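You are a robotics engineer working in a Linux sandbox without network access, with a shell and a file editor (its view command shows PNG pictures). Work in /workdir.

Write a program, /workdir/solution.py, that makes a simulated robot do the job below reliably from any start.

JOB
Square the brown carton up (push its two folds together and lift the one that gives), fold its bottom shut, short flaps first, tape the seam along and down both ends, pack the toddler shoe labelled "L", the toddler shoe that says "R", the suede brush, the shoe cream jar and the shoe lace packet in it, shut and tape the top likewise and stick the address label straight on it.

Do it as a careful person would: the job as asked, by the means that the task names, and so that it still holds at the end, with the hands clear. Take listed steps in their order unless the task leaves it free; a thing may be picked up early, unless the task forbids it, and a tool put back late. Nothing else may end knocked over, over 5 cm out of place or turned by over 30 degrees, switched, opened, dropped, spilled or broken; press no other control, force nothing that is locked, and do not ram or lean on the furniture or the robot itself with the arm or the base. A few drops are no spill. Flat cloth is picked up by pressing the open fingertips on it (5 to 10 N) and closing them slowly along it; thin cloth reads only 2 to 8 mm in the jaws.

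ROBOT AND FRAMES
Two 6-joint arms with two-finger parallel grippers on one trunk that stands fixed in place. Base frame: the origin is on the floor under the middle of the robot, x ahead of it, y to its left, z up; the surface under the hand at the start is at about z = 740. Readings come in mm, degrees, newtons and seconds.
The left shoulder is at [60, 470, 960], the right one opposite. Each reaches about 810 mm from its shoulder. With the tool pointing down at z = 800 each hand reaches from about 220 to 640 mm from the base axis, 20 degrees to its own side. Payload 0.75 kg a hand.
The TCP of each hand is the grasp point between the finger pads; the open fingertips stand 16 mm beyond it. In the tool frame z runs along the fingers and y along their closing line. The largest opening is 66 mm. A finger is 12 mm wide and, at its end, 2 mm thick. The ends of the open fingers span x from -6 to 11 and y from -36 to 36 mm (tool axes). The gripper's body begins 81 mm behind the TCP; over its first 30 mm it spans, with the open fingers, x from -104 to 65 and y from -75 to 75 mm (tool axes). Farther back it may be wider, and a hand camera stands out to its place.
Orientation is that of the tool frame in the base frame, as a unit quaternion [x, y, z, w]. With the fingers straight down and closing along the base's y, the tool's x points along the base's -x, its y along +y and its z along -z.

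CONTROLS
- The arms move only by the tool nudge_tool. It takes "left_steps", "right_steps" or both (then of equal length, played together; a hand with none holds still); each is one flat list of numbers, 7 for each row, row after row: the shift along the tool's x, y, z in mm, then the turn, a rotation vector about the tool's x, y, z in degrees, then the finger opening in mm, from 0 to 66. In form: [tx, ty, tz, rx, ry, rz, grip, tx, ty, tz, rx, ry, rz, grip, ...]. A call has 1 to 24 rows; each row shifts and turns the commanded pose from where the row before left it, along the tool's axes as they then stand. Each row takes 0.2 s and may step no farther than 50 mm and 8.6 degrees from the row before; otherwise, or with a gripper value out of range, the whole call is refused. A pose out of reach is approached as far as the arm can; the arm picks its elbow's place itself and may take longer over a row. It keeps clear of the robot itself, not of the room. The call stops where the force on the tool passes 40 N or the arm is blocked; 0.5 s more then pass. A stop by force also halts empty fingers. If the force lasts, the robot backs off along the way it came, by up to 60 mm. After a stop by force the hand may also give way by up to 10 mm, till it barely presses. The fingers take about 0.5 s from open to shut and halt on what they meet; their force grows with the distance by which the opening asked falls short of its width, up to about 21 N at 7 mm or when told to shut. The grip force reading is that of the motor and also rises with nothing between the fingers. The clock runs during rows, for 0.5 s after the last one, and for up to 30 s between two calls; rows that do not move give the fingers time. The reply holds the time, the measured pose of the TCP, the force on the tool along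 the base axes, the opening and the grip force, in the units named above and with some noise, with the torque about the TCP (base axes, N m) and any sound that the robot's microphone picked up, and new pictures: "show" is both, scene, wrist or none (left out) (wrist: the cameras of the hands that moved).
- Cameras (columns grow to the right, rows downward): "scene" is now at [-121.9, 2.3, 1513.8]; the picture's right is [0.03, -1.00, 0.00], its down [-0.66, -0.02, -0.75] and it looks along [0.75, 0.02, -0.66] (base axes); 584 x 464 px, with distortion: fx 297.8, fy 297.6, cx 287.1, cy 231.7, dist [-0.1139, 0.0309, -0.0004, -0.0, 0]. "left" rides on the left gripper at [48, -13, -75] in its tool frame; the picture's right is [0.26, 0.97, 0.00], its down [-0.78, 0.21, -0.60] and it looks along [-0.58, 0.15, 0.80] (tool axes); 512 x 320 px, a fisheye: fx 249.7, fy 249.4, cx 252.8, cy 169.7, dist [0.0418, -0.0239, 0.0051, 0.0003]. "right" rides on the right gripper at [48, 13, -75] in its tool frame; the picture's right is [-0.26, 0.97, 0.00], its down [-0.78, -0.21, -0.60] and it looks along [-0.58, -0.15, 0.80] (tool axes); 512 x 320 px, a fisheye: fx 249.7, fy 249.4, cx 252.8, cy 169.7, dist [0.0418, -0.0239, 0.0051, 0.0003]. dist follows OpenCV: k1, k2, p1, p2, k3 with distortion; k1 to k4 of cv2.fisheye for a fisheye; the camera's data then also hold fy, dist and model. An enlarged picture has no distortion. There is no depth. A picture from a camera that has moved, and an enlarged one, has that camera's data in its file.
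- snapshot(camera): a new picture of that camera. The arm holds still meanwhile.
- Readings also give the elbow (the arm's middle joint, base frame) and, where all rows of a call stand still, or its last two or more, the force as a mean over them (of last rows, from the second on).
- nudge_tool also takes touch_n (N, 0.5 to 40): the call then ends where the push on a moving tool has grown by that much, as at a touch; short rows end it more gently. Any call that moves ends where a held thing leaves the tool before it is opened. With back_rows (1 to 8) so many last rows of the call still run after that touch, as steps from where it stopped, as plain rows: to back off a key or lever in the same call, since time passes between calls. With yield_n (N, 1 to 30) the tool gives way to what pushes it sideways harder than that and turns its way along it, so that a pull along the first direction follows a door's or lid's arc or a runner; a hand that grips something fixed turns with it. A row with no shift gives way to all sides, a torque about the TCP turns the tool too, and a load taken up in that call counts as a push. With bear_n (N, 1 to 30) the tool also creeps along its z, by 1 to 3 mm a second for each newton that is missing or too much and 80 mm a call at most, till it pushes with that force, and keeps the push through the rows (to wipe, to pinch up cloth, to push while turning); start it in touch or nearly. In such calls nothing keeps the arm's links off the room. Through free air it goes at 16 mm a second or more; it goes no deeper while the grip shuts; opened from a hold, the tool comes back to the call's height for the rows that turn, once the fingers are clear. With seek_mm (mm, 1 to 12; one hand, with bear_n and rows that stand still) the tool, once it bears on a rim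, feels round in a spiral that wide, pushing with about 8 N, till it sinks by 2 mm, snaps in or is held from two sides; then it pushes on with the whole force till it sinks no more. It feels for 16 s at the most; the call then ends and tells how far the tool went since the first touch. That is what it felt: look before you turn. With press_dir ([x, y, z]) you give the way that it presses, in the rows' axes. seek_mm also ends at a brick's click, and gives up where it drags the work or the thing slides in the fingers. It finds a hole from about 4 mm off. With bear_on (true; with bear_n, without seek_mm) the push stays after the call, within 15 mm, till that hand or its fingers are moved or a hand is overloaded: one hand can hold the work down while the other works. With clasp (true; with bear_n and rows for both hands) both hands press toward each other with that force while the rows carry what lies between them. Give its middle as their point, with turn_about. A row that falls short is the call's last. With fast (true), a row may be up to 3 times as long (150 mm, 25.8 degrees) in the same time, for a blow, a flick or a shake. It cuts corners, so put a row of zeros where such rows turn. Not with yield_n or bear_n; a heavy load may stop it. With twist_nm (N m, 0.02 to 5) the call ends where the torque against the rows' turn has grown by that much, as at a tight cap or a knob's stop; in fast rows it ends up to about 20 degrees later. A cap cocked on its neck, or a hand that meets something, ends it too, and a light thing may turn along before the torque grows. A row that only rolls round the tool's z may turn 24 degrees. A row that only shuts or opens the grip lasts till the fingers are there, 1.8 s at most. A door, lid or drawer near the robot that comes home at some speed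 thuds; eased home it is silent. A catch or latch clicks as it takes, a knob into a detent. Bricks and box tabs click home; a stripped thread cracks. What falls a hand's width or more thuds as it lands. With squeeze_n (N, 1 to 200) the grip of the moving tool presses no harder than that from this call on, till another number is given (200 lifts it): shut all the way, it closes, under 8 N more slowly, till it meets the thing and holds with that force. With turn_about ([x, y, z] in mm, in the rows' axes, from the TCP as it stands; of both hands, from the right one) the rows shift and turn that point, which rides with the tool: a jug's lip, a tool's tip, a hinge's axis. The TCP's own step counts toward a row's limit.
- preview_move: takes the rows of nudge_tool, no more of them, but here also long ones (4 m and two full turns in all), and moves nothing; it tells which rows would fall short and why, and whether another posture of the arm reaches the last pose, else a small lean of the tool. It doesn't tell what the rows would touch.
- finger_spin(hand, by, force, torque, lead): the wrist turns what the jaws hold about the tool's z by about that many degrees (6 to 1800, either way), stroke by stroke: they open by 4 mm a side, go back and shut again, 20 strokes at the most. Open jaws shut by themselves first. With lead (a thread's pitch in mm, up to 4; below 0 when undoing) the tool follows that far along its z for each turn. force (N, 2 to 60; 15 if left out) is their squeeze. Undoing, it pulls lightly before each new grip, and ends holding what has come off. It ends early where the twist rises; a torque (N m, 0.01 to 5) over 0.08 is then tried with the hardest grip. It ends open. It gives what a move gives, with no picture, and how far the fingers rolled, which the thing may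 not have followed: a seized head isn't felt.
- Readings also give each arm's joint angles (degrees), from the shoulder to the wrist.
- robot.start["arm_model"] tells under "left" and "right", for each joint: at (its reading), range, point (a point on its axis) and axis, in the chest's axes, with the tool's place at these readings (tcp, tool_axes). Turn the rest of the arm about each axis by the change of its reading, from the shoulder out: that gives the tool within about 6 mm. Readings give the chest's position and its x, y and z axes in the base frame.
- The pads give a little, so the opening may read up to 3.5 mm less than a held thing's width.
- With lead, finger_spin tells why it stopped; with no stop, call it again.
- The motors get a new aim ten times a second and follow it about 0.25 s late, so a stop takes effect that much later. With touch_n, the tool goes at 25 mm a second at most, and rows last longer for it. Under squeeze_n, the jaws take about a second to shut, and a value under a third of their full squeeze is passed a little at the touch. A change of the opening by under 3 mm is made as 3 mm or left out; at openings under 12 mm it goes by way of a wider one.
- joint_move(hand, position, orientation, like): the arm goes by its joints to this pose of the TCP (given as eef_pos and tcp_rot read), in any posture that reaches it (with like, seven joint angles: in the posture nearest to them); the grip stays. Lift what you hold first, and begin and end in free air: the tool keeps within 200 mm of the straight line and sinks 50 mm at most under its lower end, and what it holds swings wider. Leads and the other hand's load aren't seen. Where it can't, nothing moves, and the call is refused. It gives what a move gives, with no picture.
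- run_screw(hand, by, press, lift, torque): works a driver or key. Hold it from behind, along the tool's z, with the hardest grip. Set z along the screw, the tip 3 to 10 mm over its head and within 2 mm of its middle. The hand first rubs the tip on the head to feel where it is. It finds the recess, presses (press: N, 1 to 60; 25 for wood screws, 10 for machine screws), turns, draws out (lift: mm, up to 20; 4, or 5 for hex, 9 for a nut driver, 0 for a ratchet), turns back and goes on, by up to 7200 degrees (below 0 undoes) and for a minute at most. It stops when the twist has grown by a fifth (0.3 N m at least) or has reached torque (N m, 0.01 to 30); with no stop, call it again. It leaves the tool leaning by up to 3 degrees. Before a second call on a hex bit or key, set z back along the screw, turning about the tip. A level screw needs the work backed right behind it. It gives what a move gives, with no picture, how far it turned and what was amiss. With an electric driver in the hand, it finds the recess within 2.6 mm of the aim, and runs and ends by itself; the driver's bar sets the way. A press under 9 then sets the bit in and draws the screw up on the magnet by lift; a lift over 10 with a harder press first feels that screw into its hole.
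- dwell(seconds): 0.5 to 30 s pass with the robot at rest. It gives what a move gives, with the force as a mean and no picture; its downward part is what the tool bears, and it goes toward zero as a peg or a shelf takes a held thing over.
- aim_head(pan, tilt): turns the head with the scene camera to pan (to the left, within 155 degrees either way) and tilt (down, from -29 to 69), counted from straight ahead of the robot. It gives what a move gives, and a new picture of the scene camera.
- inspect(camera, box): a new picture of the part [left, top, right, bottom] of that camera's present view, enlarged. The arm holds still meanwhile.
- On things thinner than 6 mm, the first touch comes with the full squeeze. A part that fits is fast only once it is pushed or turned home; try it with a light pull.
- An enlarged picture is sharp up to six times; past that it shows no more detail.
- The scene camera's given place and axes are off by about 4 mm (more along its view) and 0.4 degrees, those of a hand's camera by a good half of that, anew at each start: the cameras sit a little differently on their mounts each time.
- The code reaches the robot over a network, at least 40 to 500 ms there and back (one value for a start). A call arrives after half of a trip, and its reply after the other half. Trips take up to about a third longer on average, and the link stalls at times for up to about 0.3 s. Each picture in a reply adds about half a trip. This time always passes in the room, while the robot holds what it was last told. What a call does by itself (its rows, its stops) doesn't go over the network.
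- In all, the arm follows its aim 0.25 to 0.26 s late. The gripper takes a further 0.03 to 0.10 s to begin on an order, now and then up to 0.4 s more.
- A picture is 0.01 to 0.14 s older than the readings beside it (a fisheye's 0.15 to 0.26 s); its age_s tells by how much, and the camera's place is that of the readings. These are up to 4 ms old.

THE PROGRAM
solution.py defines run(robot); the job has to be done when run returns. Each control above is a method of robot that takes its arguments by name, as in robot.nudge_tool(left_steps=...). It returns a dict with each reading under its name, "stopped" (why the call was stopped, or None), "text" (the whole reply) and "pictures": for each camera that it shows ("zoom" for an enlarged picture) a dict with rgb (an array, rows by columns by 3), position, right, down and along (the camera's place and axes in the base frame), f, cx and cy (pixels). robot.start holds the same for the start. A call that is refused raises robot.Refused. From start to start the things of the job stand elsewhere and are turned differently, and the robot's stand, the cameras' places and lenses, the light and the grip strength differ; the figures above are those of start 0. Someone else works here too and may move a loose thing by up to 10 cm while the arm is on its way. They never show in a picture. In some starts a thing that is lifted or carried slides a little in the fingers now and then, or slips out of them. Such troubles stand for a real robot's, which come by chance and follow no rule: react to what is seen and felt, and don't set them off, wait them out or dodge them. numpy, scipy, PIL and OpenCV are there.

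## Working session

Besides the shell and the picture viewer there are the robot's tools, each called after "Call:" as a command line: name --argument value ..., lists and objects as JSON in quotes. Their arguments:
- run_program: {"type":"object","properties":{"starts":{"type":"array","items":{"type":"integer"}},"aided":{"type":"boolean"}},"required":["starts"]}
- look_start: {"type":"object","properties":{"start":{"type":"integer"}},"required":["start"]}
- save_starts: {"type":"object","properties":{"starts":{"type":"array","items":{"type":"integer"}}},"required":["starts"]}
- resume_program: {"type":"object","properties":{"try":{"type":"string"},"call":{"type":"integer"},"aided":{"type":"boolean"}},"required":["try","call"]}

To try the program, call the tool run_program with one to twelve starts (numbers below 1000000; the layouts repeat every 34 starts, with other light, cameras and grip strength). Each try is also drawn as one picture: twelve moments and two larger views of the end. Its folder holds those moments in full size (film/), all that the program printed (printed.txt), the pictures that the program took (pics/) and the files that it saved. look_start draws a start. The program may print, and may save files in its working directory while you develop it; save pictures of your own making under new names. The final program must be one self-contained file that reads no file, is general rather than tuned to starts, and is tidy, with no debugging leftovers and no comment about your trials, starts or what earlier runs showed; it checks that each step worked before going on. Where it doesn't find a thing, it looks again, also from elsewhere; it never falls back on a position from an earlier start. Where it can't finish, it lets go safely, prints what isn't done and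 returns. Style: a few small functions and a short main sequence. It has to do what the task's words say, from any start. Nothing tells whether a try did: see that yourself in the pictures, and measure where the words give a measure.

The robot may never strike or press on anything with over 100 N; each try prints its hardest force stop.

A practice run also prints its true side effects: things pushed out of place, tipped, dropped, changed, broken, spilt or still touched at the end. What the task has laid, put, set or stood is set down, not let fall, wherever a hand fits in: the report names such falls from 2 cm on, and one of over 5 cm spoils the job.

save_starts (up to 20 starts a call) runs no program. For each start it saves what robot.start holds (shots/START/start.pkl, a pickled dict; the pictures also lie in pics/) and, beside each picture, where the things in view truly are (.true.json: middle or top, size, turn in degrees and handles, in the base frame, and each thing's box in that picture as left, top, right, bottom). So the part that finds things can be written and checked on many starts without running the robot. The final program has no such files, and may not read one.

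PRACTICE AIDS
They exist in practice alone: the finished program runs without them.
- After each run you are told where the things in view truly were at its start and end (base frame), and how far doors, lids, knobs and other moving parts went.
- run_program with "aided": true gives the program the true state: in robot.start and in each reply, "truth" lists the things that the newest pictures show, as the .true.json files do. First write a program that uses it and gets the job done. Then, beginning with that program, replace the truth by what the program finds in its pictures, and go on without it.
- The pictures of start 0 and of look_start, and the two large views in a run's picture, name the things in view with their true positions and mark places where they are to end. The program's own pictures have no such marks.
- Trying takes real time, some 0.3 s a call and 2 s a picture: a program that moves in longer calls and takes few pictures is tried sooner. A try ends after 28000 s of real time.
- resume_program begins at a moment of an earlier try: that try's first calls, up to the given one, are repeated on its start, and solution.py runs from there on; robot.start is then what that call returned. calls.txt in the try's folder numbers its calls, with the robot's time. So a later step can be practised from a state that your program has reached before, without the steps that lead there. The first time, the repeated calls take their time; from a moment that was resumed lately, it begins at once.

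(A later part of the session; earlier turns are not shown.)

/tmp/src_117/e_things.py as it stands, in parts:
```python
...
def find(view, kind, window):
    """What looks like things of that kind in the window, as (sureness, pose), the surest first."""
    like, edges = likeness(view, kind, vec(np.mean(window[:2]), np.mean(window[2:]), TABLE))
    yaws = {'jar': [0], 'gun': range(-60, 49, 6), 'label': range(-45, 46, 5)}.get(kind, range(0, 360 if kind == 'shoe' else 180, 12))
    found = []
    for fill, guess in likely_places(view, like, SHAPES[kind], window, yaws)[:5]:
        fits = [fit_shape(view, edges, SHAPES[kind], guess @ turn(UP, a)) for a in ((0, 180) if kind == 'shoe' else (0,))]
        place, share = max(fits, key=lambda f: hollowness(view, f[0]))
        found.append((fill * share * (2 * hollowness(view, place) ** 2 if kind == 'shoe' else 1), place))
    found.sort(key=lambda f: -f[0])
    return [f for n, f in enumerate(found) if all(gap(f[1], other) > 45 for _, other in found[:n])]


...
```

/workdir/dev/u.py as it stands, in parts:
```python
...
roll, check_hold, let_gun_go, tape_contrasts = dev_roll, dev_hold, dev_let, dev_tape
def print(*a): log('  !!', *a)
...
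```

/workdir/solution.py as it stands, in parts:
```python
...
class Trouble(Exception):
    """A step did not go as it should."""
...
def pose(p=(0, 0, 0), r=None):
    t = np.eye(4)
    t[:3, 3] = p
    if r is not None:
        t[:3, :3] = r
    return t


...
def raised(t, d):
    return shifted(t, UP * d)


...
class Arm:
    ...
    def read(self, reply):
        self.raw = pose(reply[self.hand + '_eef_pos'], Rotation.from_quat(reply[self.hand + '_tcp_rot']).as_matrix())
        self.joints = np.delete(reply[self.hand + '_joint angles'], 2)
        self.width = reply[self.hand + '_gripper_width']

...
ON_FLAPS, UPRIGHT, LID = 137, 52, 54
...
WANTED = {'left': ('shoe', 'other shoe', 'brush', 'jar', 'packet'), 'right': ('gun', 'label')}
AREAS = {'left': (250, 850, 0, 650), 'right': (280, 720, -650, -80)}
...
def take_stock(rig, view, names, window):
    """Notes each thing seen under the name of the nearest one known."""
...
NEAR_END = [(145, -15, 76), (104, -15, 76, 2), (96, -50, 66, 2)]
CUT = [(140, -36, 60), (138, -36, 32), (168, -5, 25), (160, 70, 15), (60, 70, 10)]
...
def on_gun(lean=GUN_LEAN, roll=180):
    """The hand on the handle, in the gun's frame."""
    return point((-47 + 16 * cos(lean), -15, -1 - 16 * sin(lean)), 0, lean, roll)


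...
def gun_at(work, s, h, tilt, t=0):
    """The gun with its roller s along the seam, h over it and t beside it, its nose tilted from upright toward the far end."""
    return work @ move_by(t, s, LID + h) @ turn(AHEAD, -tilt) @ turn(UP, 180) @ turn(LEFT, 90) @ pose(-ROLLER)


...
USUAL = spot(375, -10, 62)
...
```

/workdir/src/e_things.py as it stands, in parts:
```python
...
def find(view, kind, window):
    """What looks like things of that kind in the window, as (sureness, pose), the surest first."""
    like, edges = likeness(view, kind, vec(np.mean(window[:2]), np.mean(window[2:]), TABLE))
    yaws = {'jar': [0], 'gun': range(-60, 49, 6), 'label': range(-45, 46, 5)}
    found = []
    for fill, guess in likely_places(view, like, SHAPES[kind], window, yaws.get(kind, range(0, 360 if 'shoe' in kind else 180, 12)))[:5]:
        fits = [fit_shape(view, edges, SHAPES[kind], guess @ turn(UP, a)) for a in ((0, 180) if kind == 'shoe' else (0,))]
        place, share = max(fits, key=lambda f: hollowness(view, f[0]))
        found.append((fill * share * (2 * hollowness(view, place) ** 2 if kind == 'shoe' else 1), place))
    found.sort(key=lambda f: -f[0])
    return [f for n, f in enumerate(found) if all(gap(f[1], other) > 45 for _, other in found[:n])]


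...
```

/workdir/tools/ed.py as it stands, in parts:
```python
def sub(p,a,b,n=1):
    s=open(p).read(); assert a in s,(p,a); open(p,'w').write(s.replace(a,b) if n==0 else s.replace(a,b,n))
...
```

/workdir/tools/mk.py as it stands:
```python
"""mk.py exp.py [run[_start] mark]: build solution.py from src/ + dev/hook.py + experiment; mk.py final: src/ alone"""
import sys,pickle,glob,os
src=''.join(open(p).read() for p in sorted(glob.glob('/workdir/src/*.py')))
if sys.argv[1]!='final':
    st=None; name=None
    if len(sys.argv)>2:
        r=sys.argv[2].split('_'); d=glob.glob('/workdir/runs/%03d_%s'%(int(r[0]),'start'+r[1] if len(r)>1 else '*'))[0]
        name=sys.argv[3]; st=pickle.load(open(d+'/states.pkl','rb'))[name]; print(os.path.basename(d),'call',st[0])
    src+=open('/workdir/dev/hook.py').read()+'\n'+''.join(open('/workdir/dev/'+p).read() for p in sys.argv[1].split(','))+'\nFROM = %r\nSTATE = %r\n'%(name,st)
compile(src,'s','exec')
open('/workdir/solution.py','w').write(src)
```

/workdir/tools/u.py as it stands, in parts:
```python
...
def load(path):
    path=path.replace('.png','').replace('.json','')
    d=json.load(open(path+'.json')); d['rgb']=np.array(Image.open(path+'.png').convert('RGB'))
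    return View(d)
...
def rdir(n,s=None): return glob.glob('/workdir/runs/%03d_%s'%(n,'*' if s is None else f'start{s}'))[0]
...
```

Call:
run_program --starts '[6801,6807]' --aided true

```text
start 6801: the program ran to its end; ended at 1278 s after 653 calls; force stops 0; side effects: none; picture: runs/144_start6801/film.png
truly, at the start (base frame, mm): toddler shoe middle [421.0, 335.0, 762.0], turned 0.0 degrees; brown carton inside top [446.0, 50.0, 828.0], turned -90.0 degrees; toddler shoe middle [442.0, 242.0, 762.0], turned -177.0 degrees; suede brush middle [556.0, 344.0, 754.0], turned 0.0 degrees; shoe cream jar middle [688.0, 317.0, 759.0], turned -165.0 degrees; shoe lace packet middle [557.0, 415.0, 751.0], turned 34.0 degrees; address label middle [561.0, -500.0, 815.0], turned -90.0 degrees; brown carton back bottom flap middle [397.0, -120.0, 752.0], turned to 0.0 degrees (shut 90.0, open 0.0); brown carton front bottom flap middle [397.0, 50.0, 742.0], turned to 0.0 degrees (shut 90.0, open 0.0); brown carton back wall middle [491.0, -120.0, 752.0], turned to 178.0 degrees (shut 90.0, open 0.0); brown carton left bottom flap middle [401.0, 85.0, 749.0], turned to 0.0 degrees (shut 90.0, open 0.0); brown carton left wall middle [491.0, 85.0, 749.0], turned to 2.0 degrees (shut 90.0, open 0.0); brown carton back top flap middle [585.0, -120.0, 752.0], turned to 0.0 degrees (shut 90.0, open 0.0); brown carton front top flap middle [585.0, 50.0, 742.0], turned to 0.0 degrees (shut 90.0, open 0.0); brown carton left top flap middle [581.0, 85.0, 749.0], turned to 0.0 degrees (shut 90.0, open 0.0); red tape gun middle [505.0, -348.0, 769.0], turned 5.0 degrees
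truly, at the end (base frame, mm): brown carton middle [358.0, -94.0, 792.0], turned 153.0 degrees; suede brush middle [309.0, -37.0, 761.0], turned -29.0 degrees; shoe cream jar middle [355.0, 2.0, 766.0], turned 59.0 degrees; address label middle [393.0, -59.0, 845.0], turned -116.0 degrees; label feeder middle [587.0, -500.0, 777.0], turned -90.0 degrees; red tape gun middle [507.0, -321.0, 769.0], turned -2.0 degrees
truly, parts that move: brown carton back bottom flap turns from 90 (shut) to 0 (open) degrees: 0 at the start, -2.4 to 90.3 on the way, 90 at the end; brown carton front bottom flap turns from 90 (shut) to 0 (open) degrees: 0 at the start, -2.1 to 90.3 on the way, 90 at the end; brown carton back wall turns from 90 (shut) to 0 (open) degrees: 178 at the start, 88.1 to 178 on the way, 92.3 at the end; brown carton left bottom flap turns from 90 (shut) to 0 (open) degrees: 0 at the start, 0 to 117.9 on the way, 89.7 at the end; brown carton left wall turns from 90 (shut) to 0 (open) degrees: 2 at the start, 2 to 92 on the way, 87.7 at the end; brown carton back top flap turns from 90 (shut) to 0 (open) degrees: 0 at the start, -0.2 to 90.3 on the way, 90.1 at the end; brown carton front top flap turns from 90 (shut) to 0 (open) degrees: 0 at the start, -2.2 to 90.3 on the way, 90 at the end; brown carton left top flap turns from 90 (shut) to 0 (open) degrees: 0 at the start, 0 to 118.8 on the way, 89.8 at the end

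start 6807: the program ran to its end; ended at 863 s after 498 calls; force stops 0; side effects: none; picture: runs/144_start6807/film.png
truly, at the start (base frame, mm): toddler shoe middle [371.0, 485.0, 762.0], turned 0.0 degrees; brown carton inside top [396.0, 200.0, 828.0], turned -90.0 degrees; toddler shoe middle [330.0, 391.0, 762.0], turned -23.0 degrees; suede brush middle [506.0, 379.0, 754.0], turned -109.0 degrees; shoe cream jar middle [595.0, 498.0, 759.0], turned -172.0 degrees; shoe lace packet middle [680.0, 501.0, 751.0], turned -179.0 degrees; address label middle [511.0, -350.0, 815.0], turned -90.0 degrees; brown carton back bottom flap middle [347.0, 30.0, 752.0], turned to 0.0 degrees (shut 90.0, open 0.0); brown carton back wall middle [441.0, 30.0, 752.0], turned to 178.0 degrees (shut 90.0, open 0.0); brown carton back top flap middle [535.0, 30.0, 752.0], turned to 0.0 degrees (shut 90.0, open 0.0); brown carton front bottom flap middle [347.0, 200.0, 742.0], turned to 0.0 degrees (shut 90.0, open 0.0); red tape gun middle [455.0, -198.0, 769.0], turned 5.0 degrees; brown carton left bottom flap middle [351.0, 235.0, 749.0], turned to 0.0 degrees (shut 90.0, open 0.0); brown carton left wall middle [441.0, 235.0, 749.0], turned to 2.0 degrees (shut 90.0, open 0.0); brown carton front top flap middle [535.0, 200.0, 742.0], turned to 0.0 degrees (shut 90.0, open 0.0); brown carton left top flap middle [531.0, 235.0, 749.0], turned to 0.0 degrees (shut 90.0, open 0.0)
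truly, at the end (base frame, mm): brown carton middle [372.0, -69.0, 792.0], turned 155.0 degrees; suede brush middle [319.0, -17.0, 761.0], turned 153.0 degrees; shoe lace packet middle [344.0, 28.0, 758.0], turned 154.0 degrees; address label middle [395.0, -30.0, 845.0], turned -115.0 degrees; label feeder middle [537.0, -350.0, 777.0], turned -90.0 degrees
truly, parts that move: brown carton back bottom flap turns from 90 (shut) to 0 (open) degrees: 0 at the start, -2.5 to 90.3 on the way, 90 at the end; brown carton back wall turns from 90 (shut) to 0 (open) degrees: 178 at the start, 88.5 to 178 on the way, 92.3 at the end; brown carton back top flap turns from 90 (shut) to 0 (open) degrees: 0 at the start, 0 to 90.3 on the way, 90.1 at the end; brown carton front bottom flap turns from 90 (shut) to 0 (open) degrees: 0 at the start, -1.9 to 90.3 on the way, 90 at the end; brown carton left bottom flap turns from 90 (shut) to 0 (open) degrees: 0 at the start, 0 to 118.9 on the way, 89.7 at the end; brown carton left wall turns from 90 (shut) to 0 (open) degrees: 2 at the start, 2 to 91.5 on the way, 87.7 at the end; brown carton front top flap turns from 90 (shut) to 0 (open) degrees: 0 at the start, -2.8 to 90.3 on the way, 90.2 at the end; brown carton left top flap turns from 90 (shut) to 0 (open) degrees: 0 at the start, 0 to 119.5 on the way, 89.9 at the end
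```

```bash
cd /workdir; python3 tools/mk.py final; for s in 6801 6807; do echo == $s; grep -E '!|>|STOP|FAIL|GAVE|in box|== home' runs/144_start$s/log.txt | cut -c1-170; done
```

```text
== 6801
  !f ['_run_code', 'survey'] a 0.94 (490 49 0) moved 89 err 
   > slide_flat (490 49 0) (430 39 5)
  !f ['square_up', 'look_at_carton'] a 0.85 (436 41 5) moved 55 err [ 0.2 -0.5 -0.5]
  !f ['lift_fold', 'opened'] a 0.86 (442 48 4) moved 6 err [ 2.  71.8 -0.5] [0 0 0 0] sh -61.1
  !f ['upend', 'confirm'] a 0.36 (381 2 -16) moved 80 err [ 99.4  -3.  -77.7] [ 0 42  0 42] sh -1.3
   > shift_gun (506 -345 5) (522 -305 -11)
  !n ['shift_gun'] gun (522 -305 -11) moved 43 err [ 0.2 -1.6 -0. ]
   > carry
   > pick shoe (422 334 -4) 0
   > pick other shoe (443 242 -176) 0
   > pick brush (559 345 0) 0
   > pick packet (558 416 35) 0
   > draw_in jar
   > pick jar (618 387 112) -5
   in box [(' shoe', 34, -52, -23, 0), (' shoe', -31, -54, -23, 0), ('brush', -57, 67, -31, 0), ('m jar', -2, 43, -26, 0), ('acket', 57, 69, -34, 0)]
  !f ['confirm_flaps', 'confirm'] a 0.72 (390 -23 60) moved 12 err [ 0.4 -1.5  0.1] [ 0 68  0 75] sh 2.4
  !f ['confirm_flaps', 'confirm'] a 0.92 (390 -23 60) moved 12 err [ 0.2 -0.6  0.1] [ 0 88 48 86] sh 2.2
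   #404 STOP ['tape_seam', 'take_gun', 'lift_gun', 'move'] stopped in row 11 (right hand): the held thing left the tool; the commanded pose is now the measured one
  !! The tape gun has slipped out of the fingers.
  !! Trouble while trying to tape the top: stopped in row 11 (right hand): the held thing left the tool; the commanded pose is now the measured one
  !n ['recover_gun'] gun (509 -316 -7) moved 21 err 
  !f ['confirm_flaps', 'confirm'] a 0.70 (423 -38 60) moved 36 err [ 0.9 -2.7 -0.3] [47 85 47 85] sh 2.2
  !f ['confirm_flaps', 'confirm'] a 0.92 (423 -38 60) moved 35 err [ 1.1 -2.5 -0.3] [90 90 90 90] sh 2.1
  !! Trouble while trying to tape the top: a part of the seam is without tape
   > carry
   #492 STOP ['tape_seam', 'take_gun', 'lift_gun', 'move'] stopped in row 11 (right hand): the held thing left the tool; the commanded pose is now the measured one
  !! The tape gun has slipped out of the fingers.
  !! Trouble while trying to tape the top: stopped in row 11 (right hand): the held thing left the tool; the commanded pose is now the measured one
  !! Trouble while trying to tape the top: a place is out of reach of the left arm
  !f ['_run_code', 'look_at_carton'] a 0.58 (317 47 67) moved 135 err [ 0.6  0.8 -0.5] [47 85 47 85] sh 0.9
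   > carry
  !f ['carry', 'unmoved'] a 0.57 (317 48 68) moved 0 err [ 1.  -0.  -0.5] [47 85 47 85] sh 1.6
  !f ['confirm_flaps', 'confirm'] a 0.66 (396 -17 63) moved 15 err [-0.2 -2.4  0.3] [47 85 47 85] sh 2.5
  !f ['confirm_flaps', 'confirm'] a 0.92 (396 -16 63) moved 14 err [-0.2 -0.7  0.4] [90 90 90 90] sh 2.0
== home call 648 t 1271.0 real 1453 cpu 73
== 6807
  !f ['_run_code', 'survey'] a 0.91 (443 196 0) moved 94 err 
   > slide_flat (440 201 0) (400 171 0)
  !f ['square_up', 'look_at_carton'] a 0.84 (405 173 -1) moved 44 err [-1.1  1.   0.4]
  !f ['lift_fold', 'opened'] a 0.85 (410 181 -1) moved 4 err [ 0.8 74.6 -1. ] [0 0 0 0] sh -61.7
  !f ['upend', 'confirm'] a 0.21 (420 159 3) moved 19 err [234.2   9.8 -58.8] [ 0 42  0 42] sh -0.3
  !f ['confirm_flaps', 'confirm'] a 0.57 (356 21 61) moved 8 err [0.6 1.9 0.4] [ 0 68  0 75] sh -2.7
  !f ['confirm_flaps', 'confirm'] a 0.63 (372 16 63) moved 18 err [ 1.5  5.  -0.1] [47 85 47 85] sh -3.8
  !f ['confirm_flaps', 'confirm'] a 0.88 (372 16 63) moved 18 err [1.6 3.  0.3] [90 90 90 90] sh -2.7
   > carry
   > pick shoe (373 485 -1) -10
   > pick other shoe (331 392 -21) -10
   > pick brush (508 382 69) 0
   > pick jar (599 501 3) 0
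   > draw_in packet
   > pick packet (581 496 0) 0
   in box [(' shoe', 34, -56, -23, 0), (' shoe', -32, -55, -23, 0), ('brush', -63, 67, -31, 0), ('m jar', 59, 49, -26, 0), ('acket', -12, 63, -34, 0)]
  !f ['confirm_flaps', 'confirm'] a 0.71 (389 6 61) moved 13 err [ 0.4 -0.6 -0.2] [ 0 68  0 75] sh 2.5
  !f ['confirm_flaps', 'confirm'] a 0.89 (389 6 61) moved 13 err [ 0.4  0.2 -0.1] [ 0 88 48 86] sh 2.1
   > carry
  !f ['confirm_flaps', 'confirm'] a 0.66 (406 13 65) moved 24 err [ 1.5 -0.5 -0. ] [47 85 47 85] sh 2.2
  !f ['confirm_flaps', 'confirm'] a 0.93 (406 13 65) moved 24 err [ 1.6 -0.  -0. ] [90 90 90 90] sh 2.1
== home call 494 t 857.0 real 1007 cpu 58
```

```bash
cd /workdir && cat > /tmp/v5.py <<'E'
exec(open('/workdir/tools/u.py').read())
from types import SimpleNamespace as N
d=rdir(139,6801)
on_table=lambda rig,v:v
for upset,fails in ((False,0),(True,1),(True,2)):
    rig=N(upset=upset,fails=fails,places={},blocks={})
    take_stock(rig,load(d+'/pics/293_zoom'),WANTED['left'],AREAS['left']) if 0 else None
    v=load(d+'/pics/293_zoom'); v.pose=v.given; take_stock(rig,v,WANTED['left'],AREAS['left'])
    print(upset,fails,{k:np.round(p[:2,3]).astype(int).tolist() for k,p in rig.places.items()})
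calls=[]
def move(**k):
    calls.append((list(k),len(k.get('right',[])),k['speed']))
    if 'right' in k and len(calls)<4: raise Trouble('x')
W=raised(USUAL,ON_FLAPS)
rig=N(pace=1,hold=on_gun(),move=move,left=N(aim=pose()),right=N(grip=0,width=22,pushing=lambda t,*a:t,tcp=gun_at(W,*CUT[3])@on_gun()))
roll(rig,W,CUT[2:],90); print(calls,rig.pace)
calls.clear(); rig.pace=1; high,low=np.array(NEAR_END[1:]); roll(rig,W,[high],35); print(calls)
E
python3 /tmp/v5.py; python3 tools/unused.py; awk '{ if (length($0)>131) print FILENAME": "FNR": "length($0) }' solution.py; grep -c "" solution.py; grep -n "truth\|open(\|pickle" solution.py; cp solution.py /tmp/final_145.py; rm -rf /tmp/src_145; cp -r src /tmp/src_145; md5sum solution.py
```

```text
False 0 {'shoe': [421, 329], 'brush': [558, 341], 'jar': [686, 313], 'packet': [555, 410]}
True 1 {'shoe': [421, 329], 'other shoe': [547, 252], 'brush': [558, 341], 'jar': [686, 313], 'packet': [555, 410]}
True 2 {'shoe': [421, 329], 'other shoe': [547, 252], 'brush': [558, 341], 'jar': [686, 313], 'packet': [555, 410]}
[(['right', 'speed', 'spin', 'rest'], 3, 90), (['left', 'speed', 'rest'], 0, 25), (['right', 'speed', 'spin', 'rest'], 2, 36.0), (['left', 'speed', 'rest'], 0, 25), (['right', 'speed', 'spin', 'rest'], 2, 14.400000000000002)] 0.16000000000000003
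[(['right', 'speed', 'spin', 'rest'], 1, 35), (['left', 'speed', 'rest'], 0, 25), (['right', 'speed', 'spin', 'rest'], 1, 14.0), (['left', 'speed', 'rest'], 0, 25), (['right', 'speed', 'spin', 'rest'], 1, 5.600000000000001)]
solution.py: 856: 137
2390
8fa98c76036f71c23c22d69dbbc27d77  solution.py
```

```bash
cd /workdir && sed -n 856p solution.py; cd src && python3 - <<'E'
exec(open('/workdir/tools/ed.py').read())
sub('e_things.py',"""    yaws = {'jar': [0], 'gun': range(-60, 49, 6), 'label': range(-45, 46, 5)}
""","""    any_way = range(0, 360 if 'shoe' in kind else 180, 12)
    yaws = {'jar': [0], 'gun': range(-60, 49, 6), 'label': range(-45, 46, 5)}.get(kind, any_way)
""")
sub('e_things.py',"yaws.get(kind, range(0, 360 if 'shoe' in kind else 180, 12)))[:5]","yaws)[:5]")
E
cd ..; python3 tools/mk.py final; python3 /tmp/v5.py | head -3; awk '{ if (length($0)>131) print FILENAME": "FNR": "length($0) }' solution.py; cp solution.py /tmp/final_145.py; rm -rf /tmp/src_145; cp -r src /tmp/src_145; md5sum solution.py; diff /tmp/final_139.py solution.py
```

```text
    for fill, guess in likely_places(view, like, SHAPES[kind], window, yaws.get(kind, range(0, 360 if 'shoe' in kind else 180, 12)))[:5]:
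False 0 {'shoe': [421, 329], 'brush': [558, 341], 'jar': [686, 313], 'packet': [555, 410]}
True 1 {'shoe': [421, 329], 'other shoe': [547, 252], 'brush': [558, 341], 'jar': [686, 313], 'packet': [555, 410]}
True 2 {'shoe': [421, 329], 'other shoe': [547, 252], 'brush': [558, 341], 'jar': [686, 313], 'packet': [555, 410]}
d1ebc29df766e1a64695d69324ac8c80  solution.py
381c381
<         self.fails = 0
---
>         self.fails, self.upset, self.pace = 0, False, 1
776a777
>           'upset shoe': [prism(SOLE, 14, 38)],
853c854,855
<     yaws = {'jar': [0], 'gun': range(-60, 49, 6), 'label': range(-45, 46, 5), 'shoe': range(0, 360, 12)}
---
>     any_way = range(0, 360 if 'shoe' in kind else 180, 12)
>     yaws = {'jar': [0], 'gun': range(-60, 49, 6), 'label': range(-45, 46, 5)}.get(kind, any_way)
855c857
<     for fill, guess in likely_places(view, like, SHAPES[kind], window, yaws.get(kind, range(0, 180, 12)))[:5]:
---
>     for fill, guess in likely_places(view, like, SHAPES[kind], window, yaws)[:5]:
1019,1020c1021,1025
<     """The poses of things of that kind on the table."""
<     return [place for sure, place in find(on_table(rig, view), kind, window) if sure > SURE[kind] * strictness]
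---
>     """The poses of things of that kind on the table; once packing has gone amiss, they may lie any way up."""
>     looks = [kind] + ['upset shoe'] * (rig.upset and kind == 'shoe')
>     least = SURE[kind] * min(strictness, 0.7 if rig.upset and rig.fails > 1 else 1)
>     found = [place for look in looks for sure, place in find(on_table(rig, view), look, window) if sure > least]
>     return [place for n, place in enumerate(found) if all(gap(place, other) > 45 for other in found[:n])]
1539c1544
<         rig.move(right=[t @ rig.hold for t in way[::-1] * int(abs(t) < 50) + [above]], speed=120, spin=35)
---
>         rig.move(right=[t @ rig.hold for t in way[::-1] * int(abs(t) < 50) + [above]], speed=120 * rig.pace, spin=35 * rig.pace)
1584a1590
>     """Leads the gun through the keys. After a stop it goes on more slowly, so that less of the joints' friction reads as force."""
1586c1592,1599
<     rig.move(right=way, speed=speed, spin=25, rest=1)
---
>     try:
>         rig.move(right=way, speed=speed * rig.pace, spin=25 * rig.pace, rest=1)
>     except Trouble:
>         if not gun_held(rig) or rig.pace < 0.3:
>             raise
>         rig.pace *= 0.4
>         rig.move(left=rig.left.aim, speed=25, rest=1)
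>         roll(rig, work, keys[np.argmin([gap(t, rig.right.tcp) for t in way]):], speed, force)
2056c2069,2070
<     yield clear_of_things(rig, corners([flat_box(flat), box(flat, (-137, -124, 0), (137, 124, 177))], 25)) - 5
---
>     squeezed, tube = flat_box(flat @ move_by(y=12)), box(flat, (-137, -124, 0), (137, 124, 177))
>     yield clear_of_things(rig, corners([flat_box(flat), squeezed, tube], 25)) - 5
2256a2271
>     rig.upset |= rig.fails > 0
```

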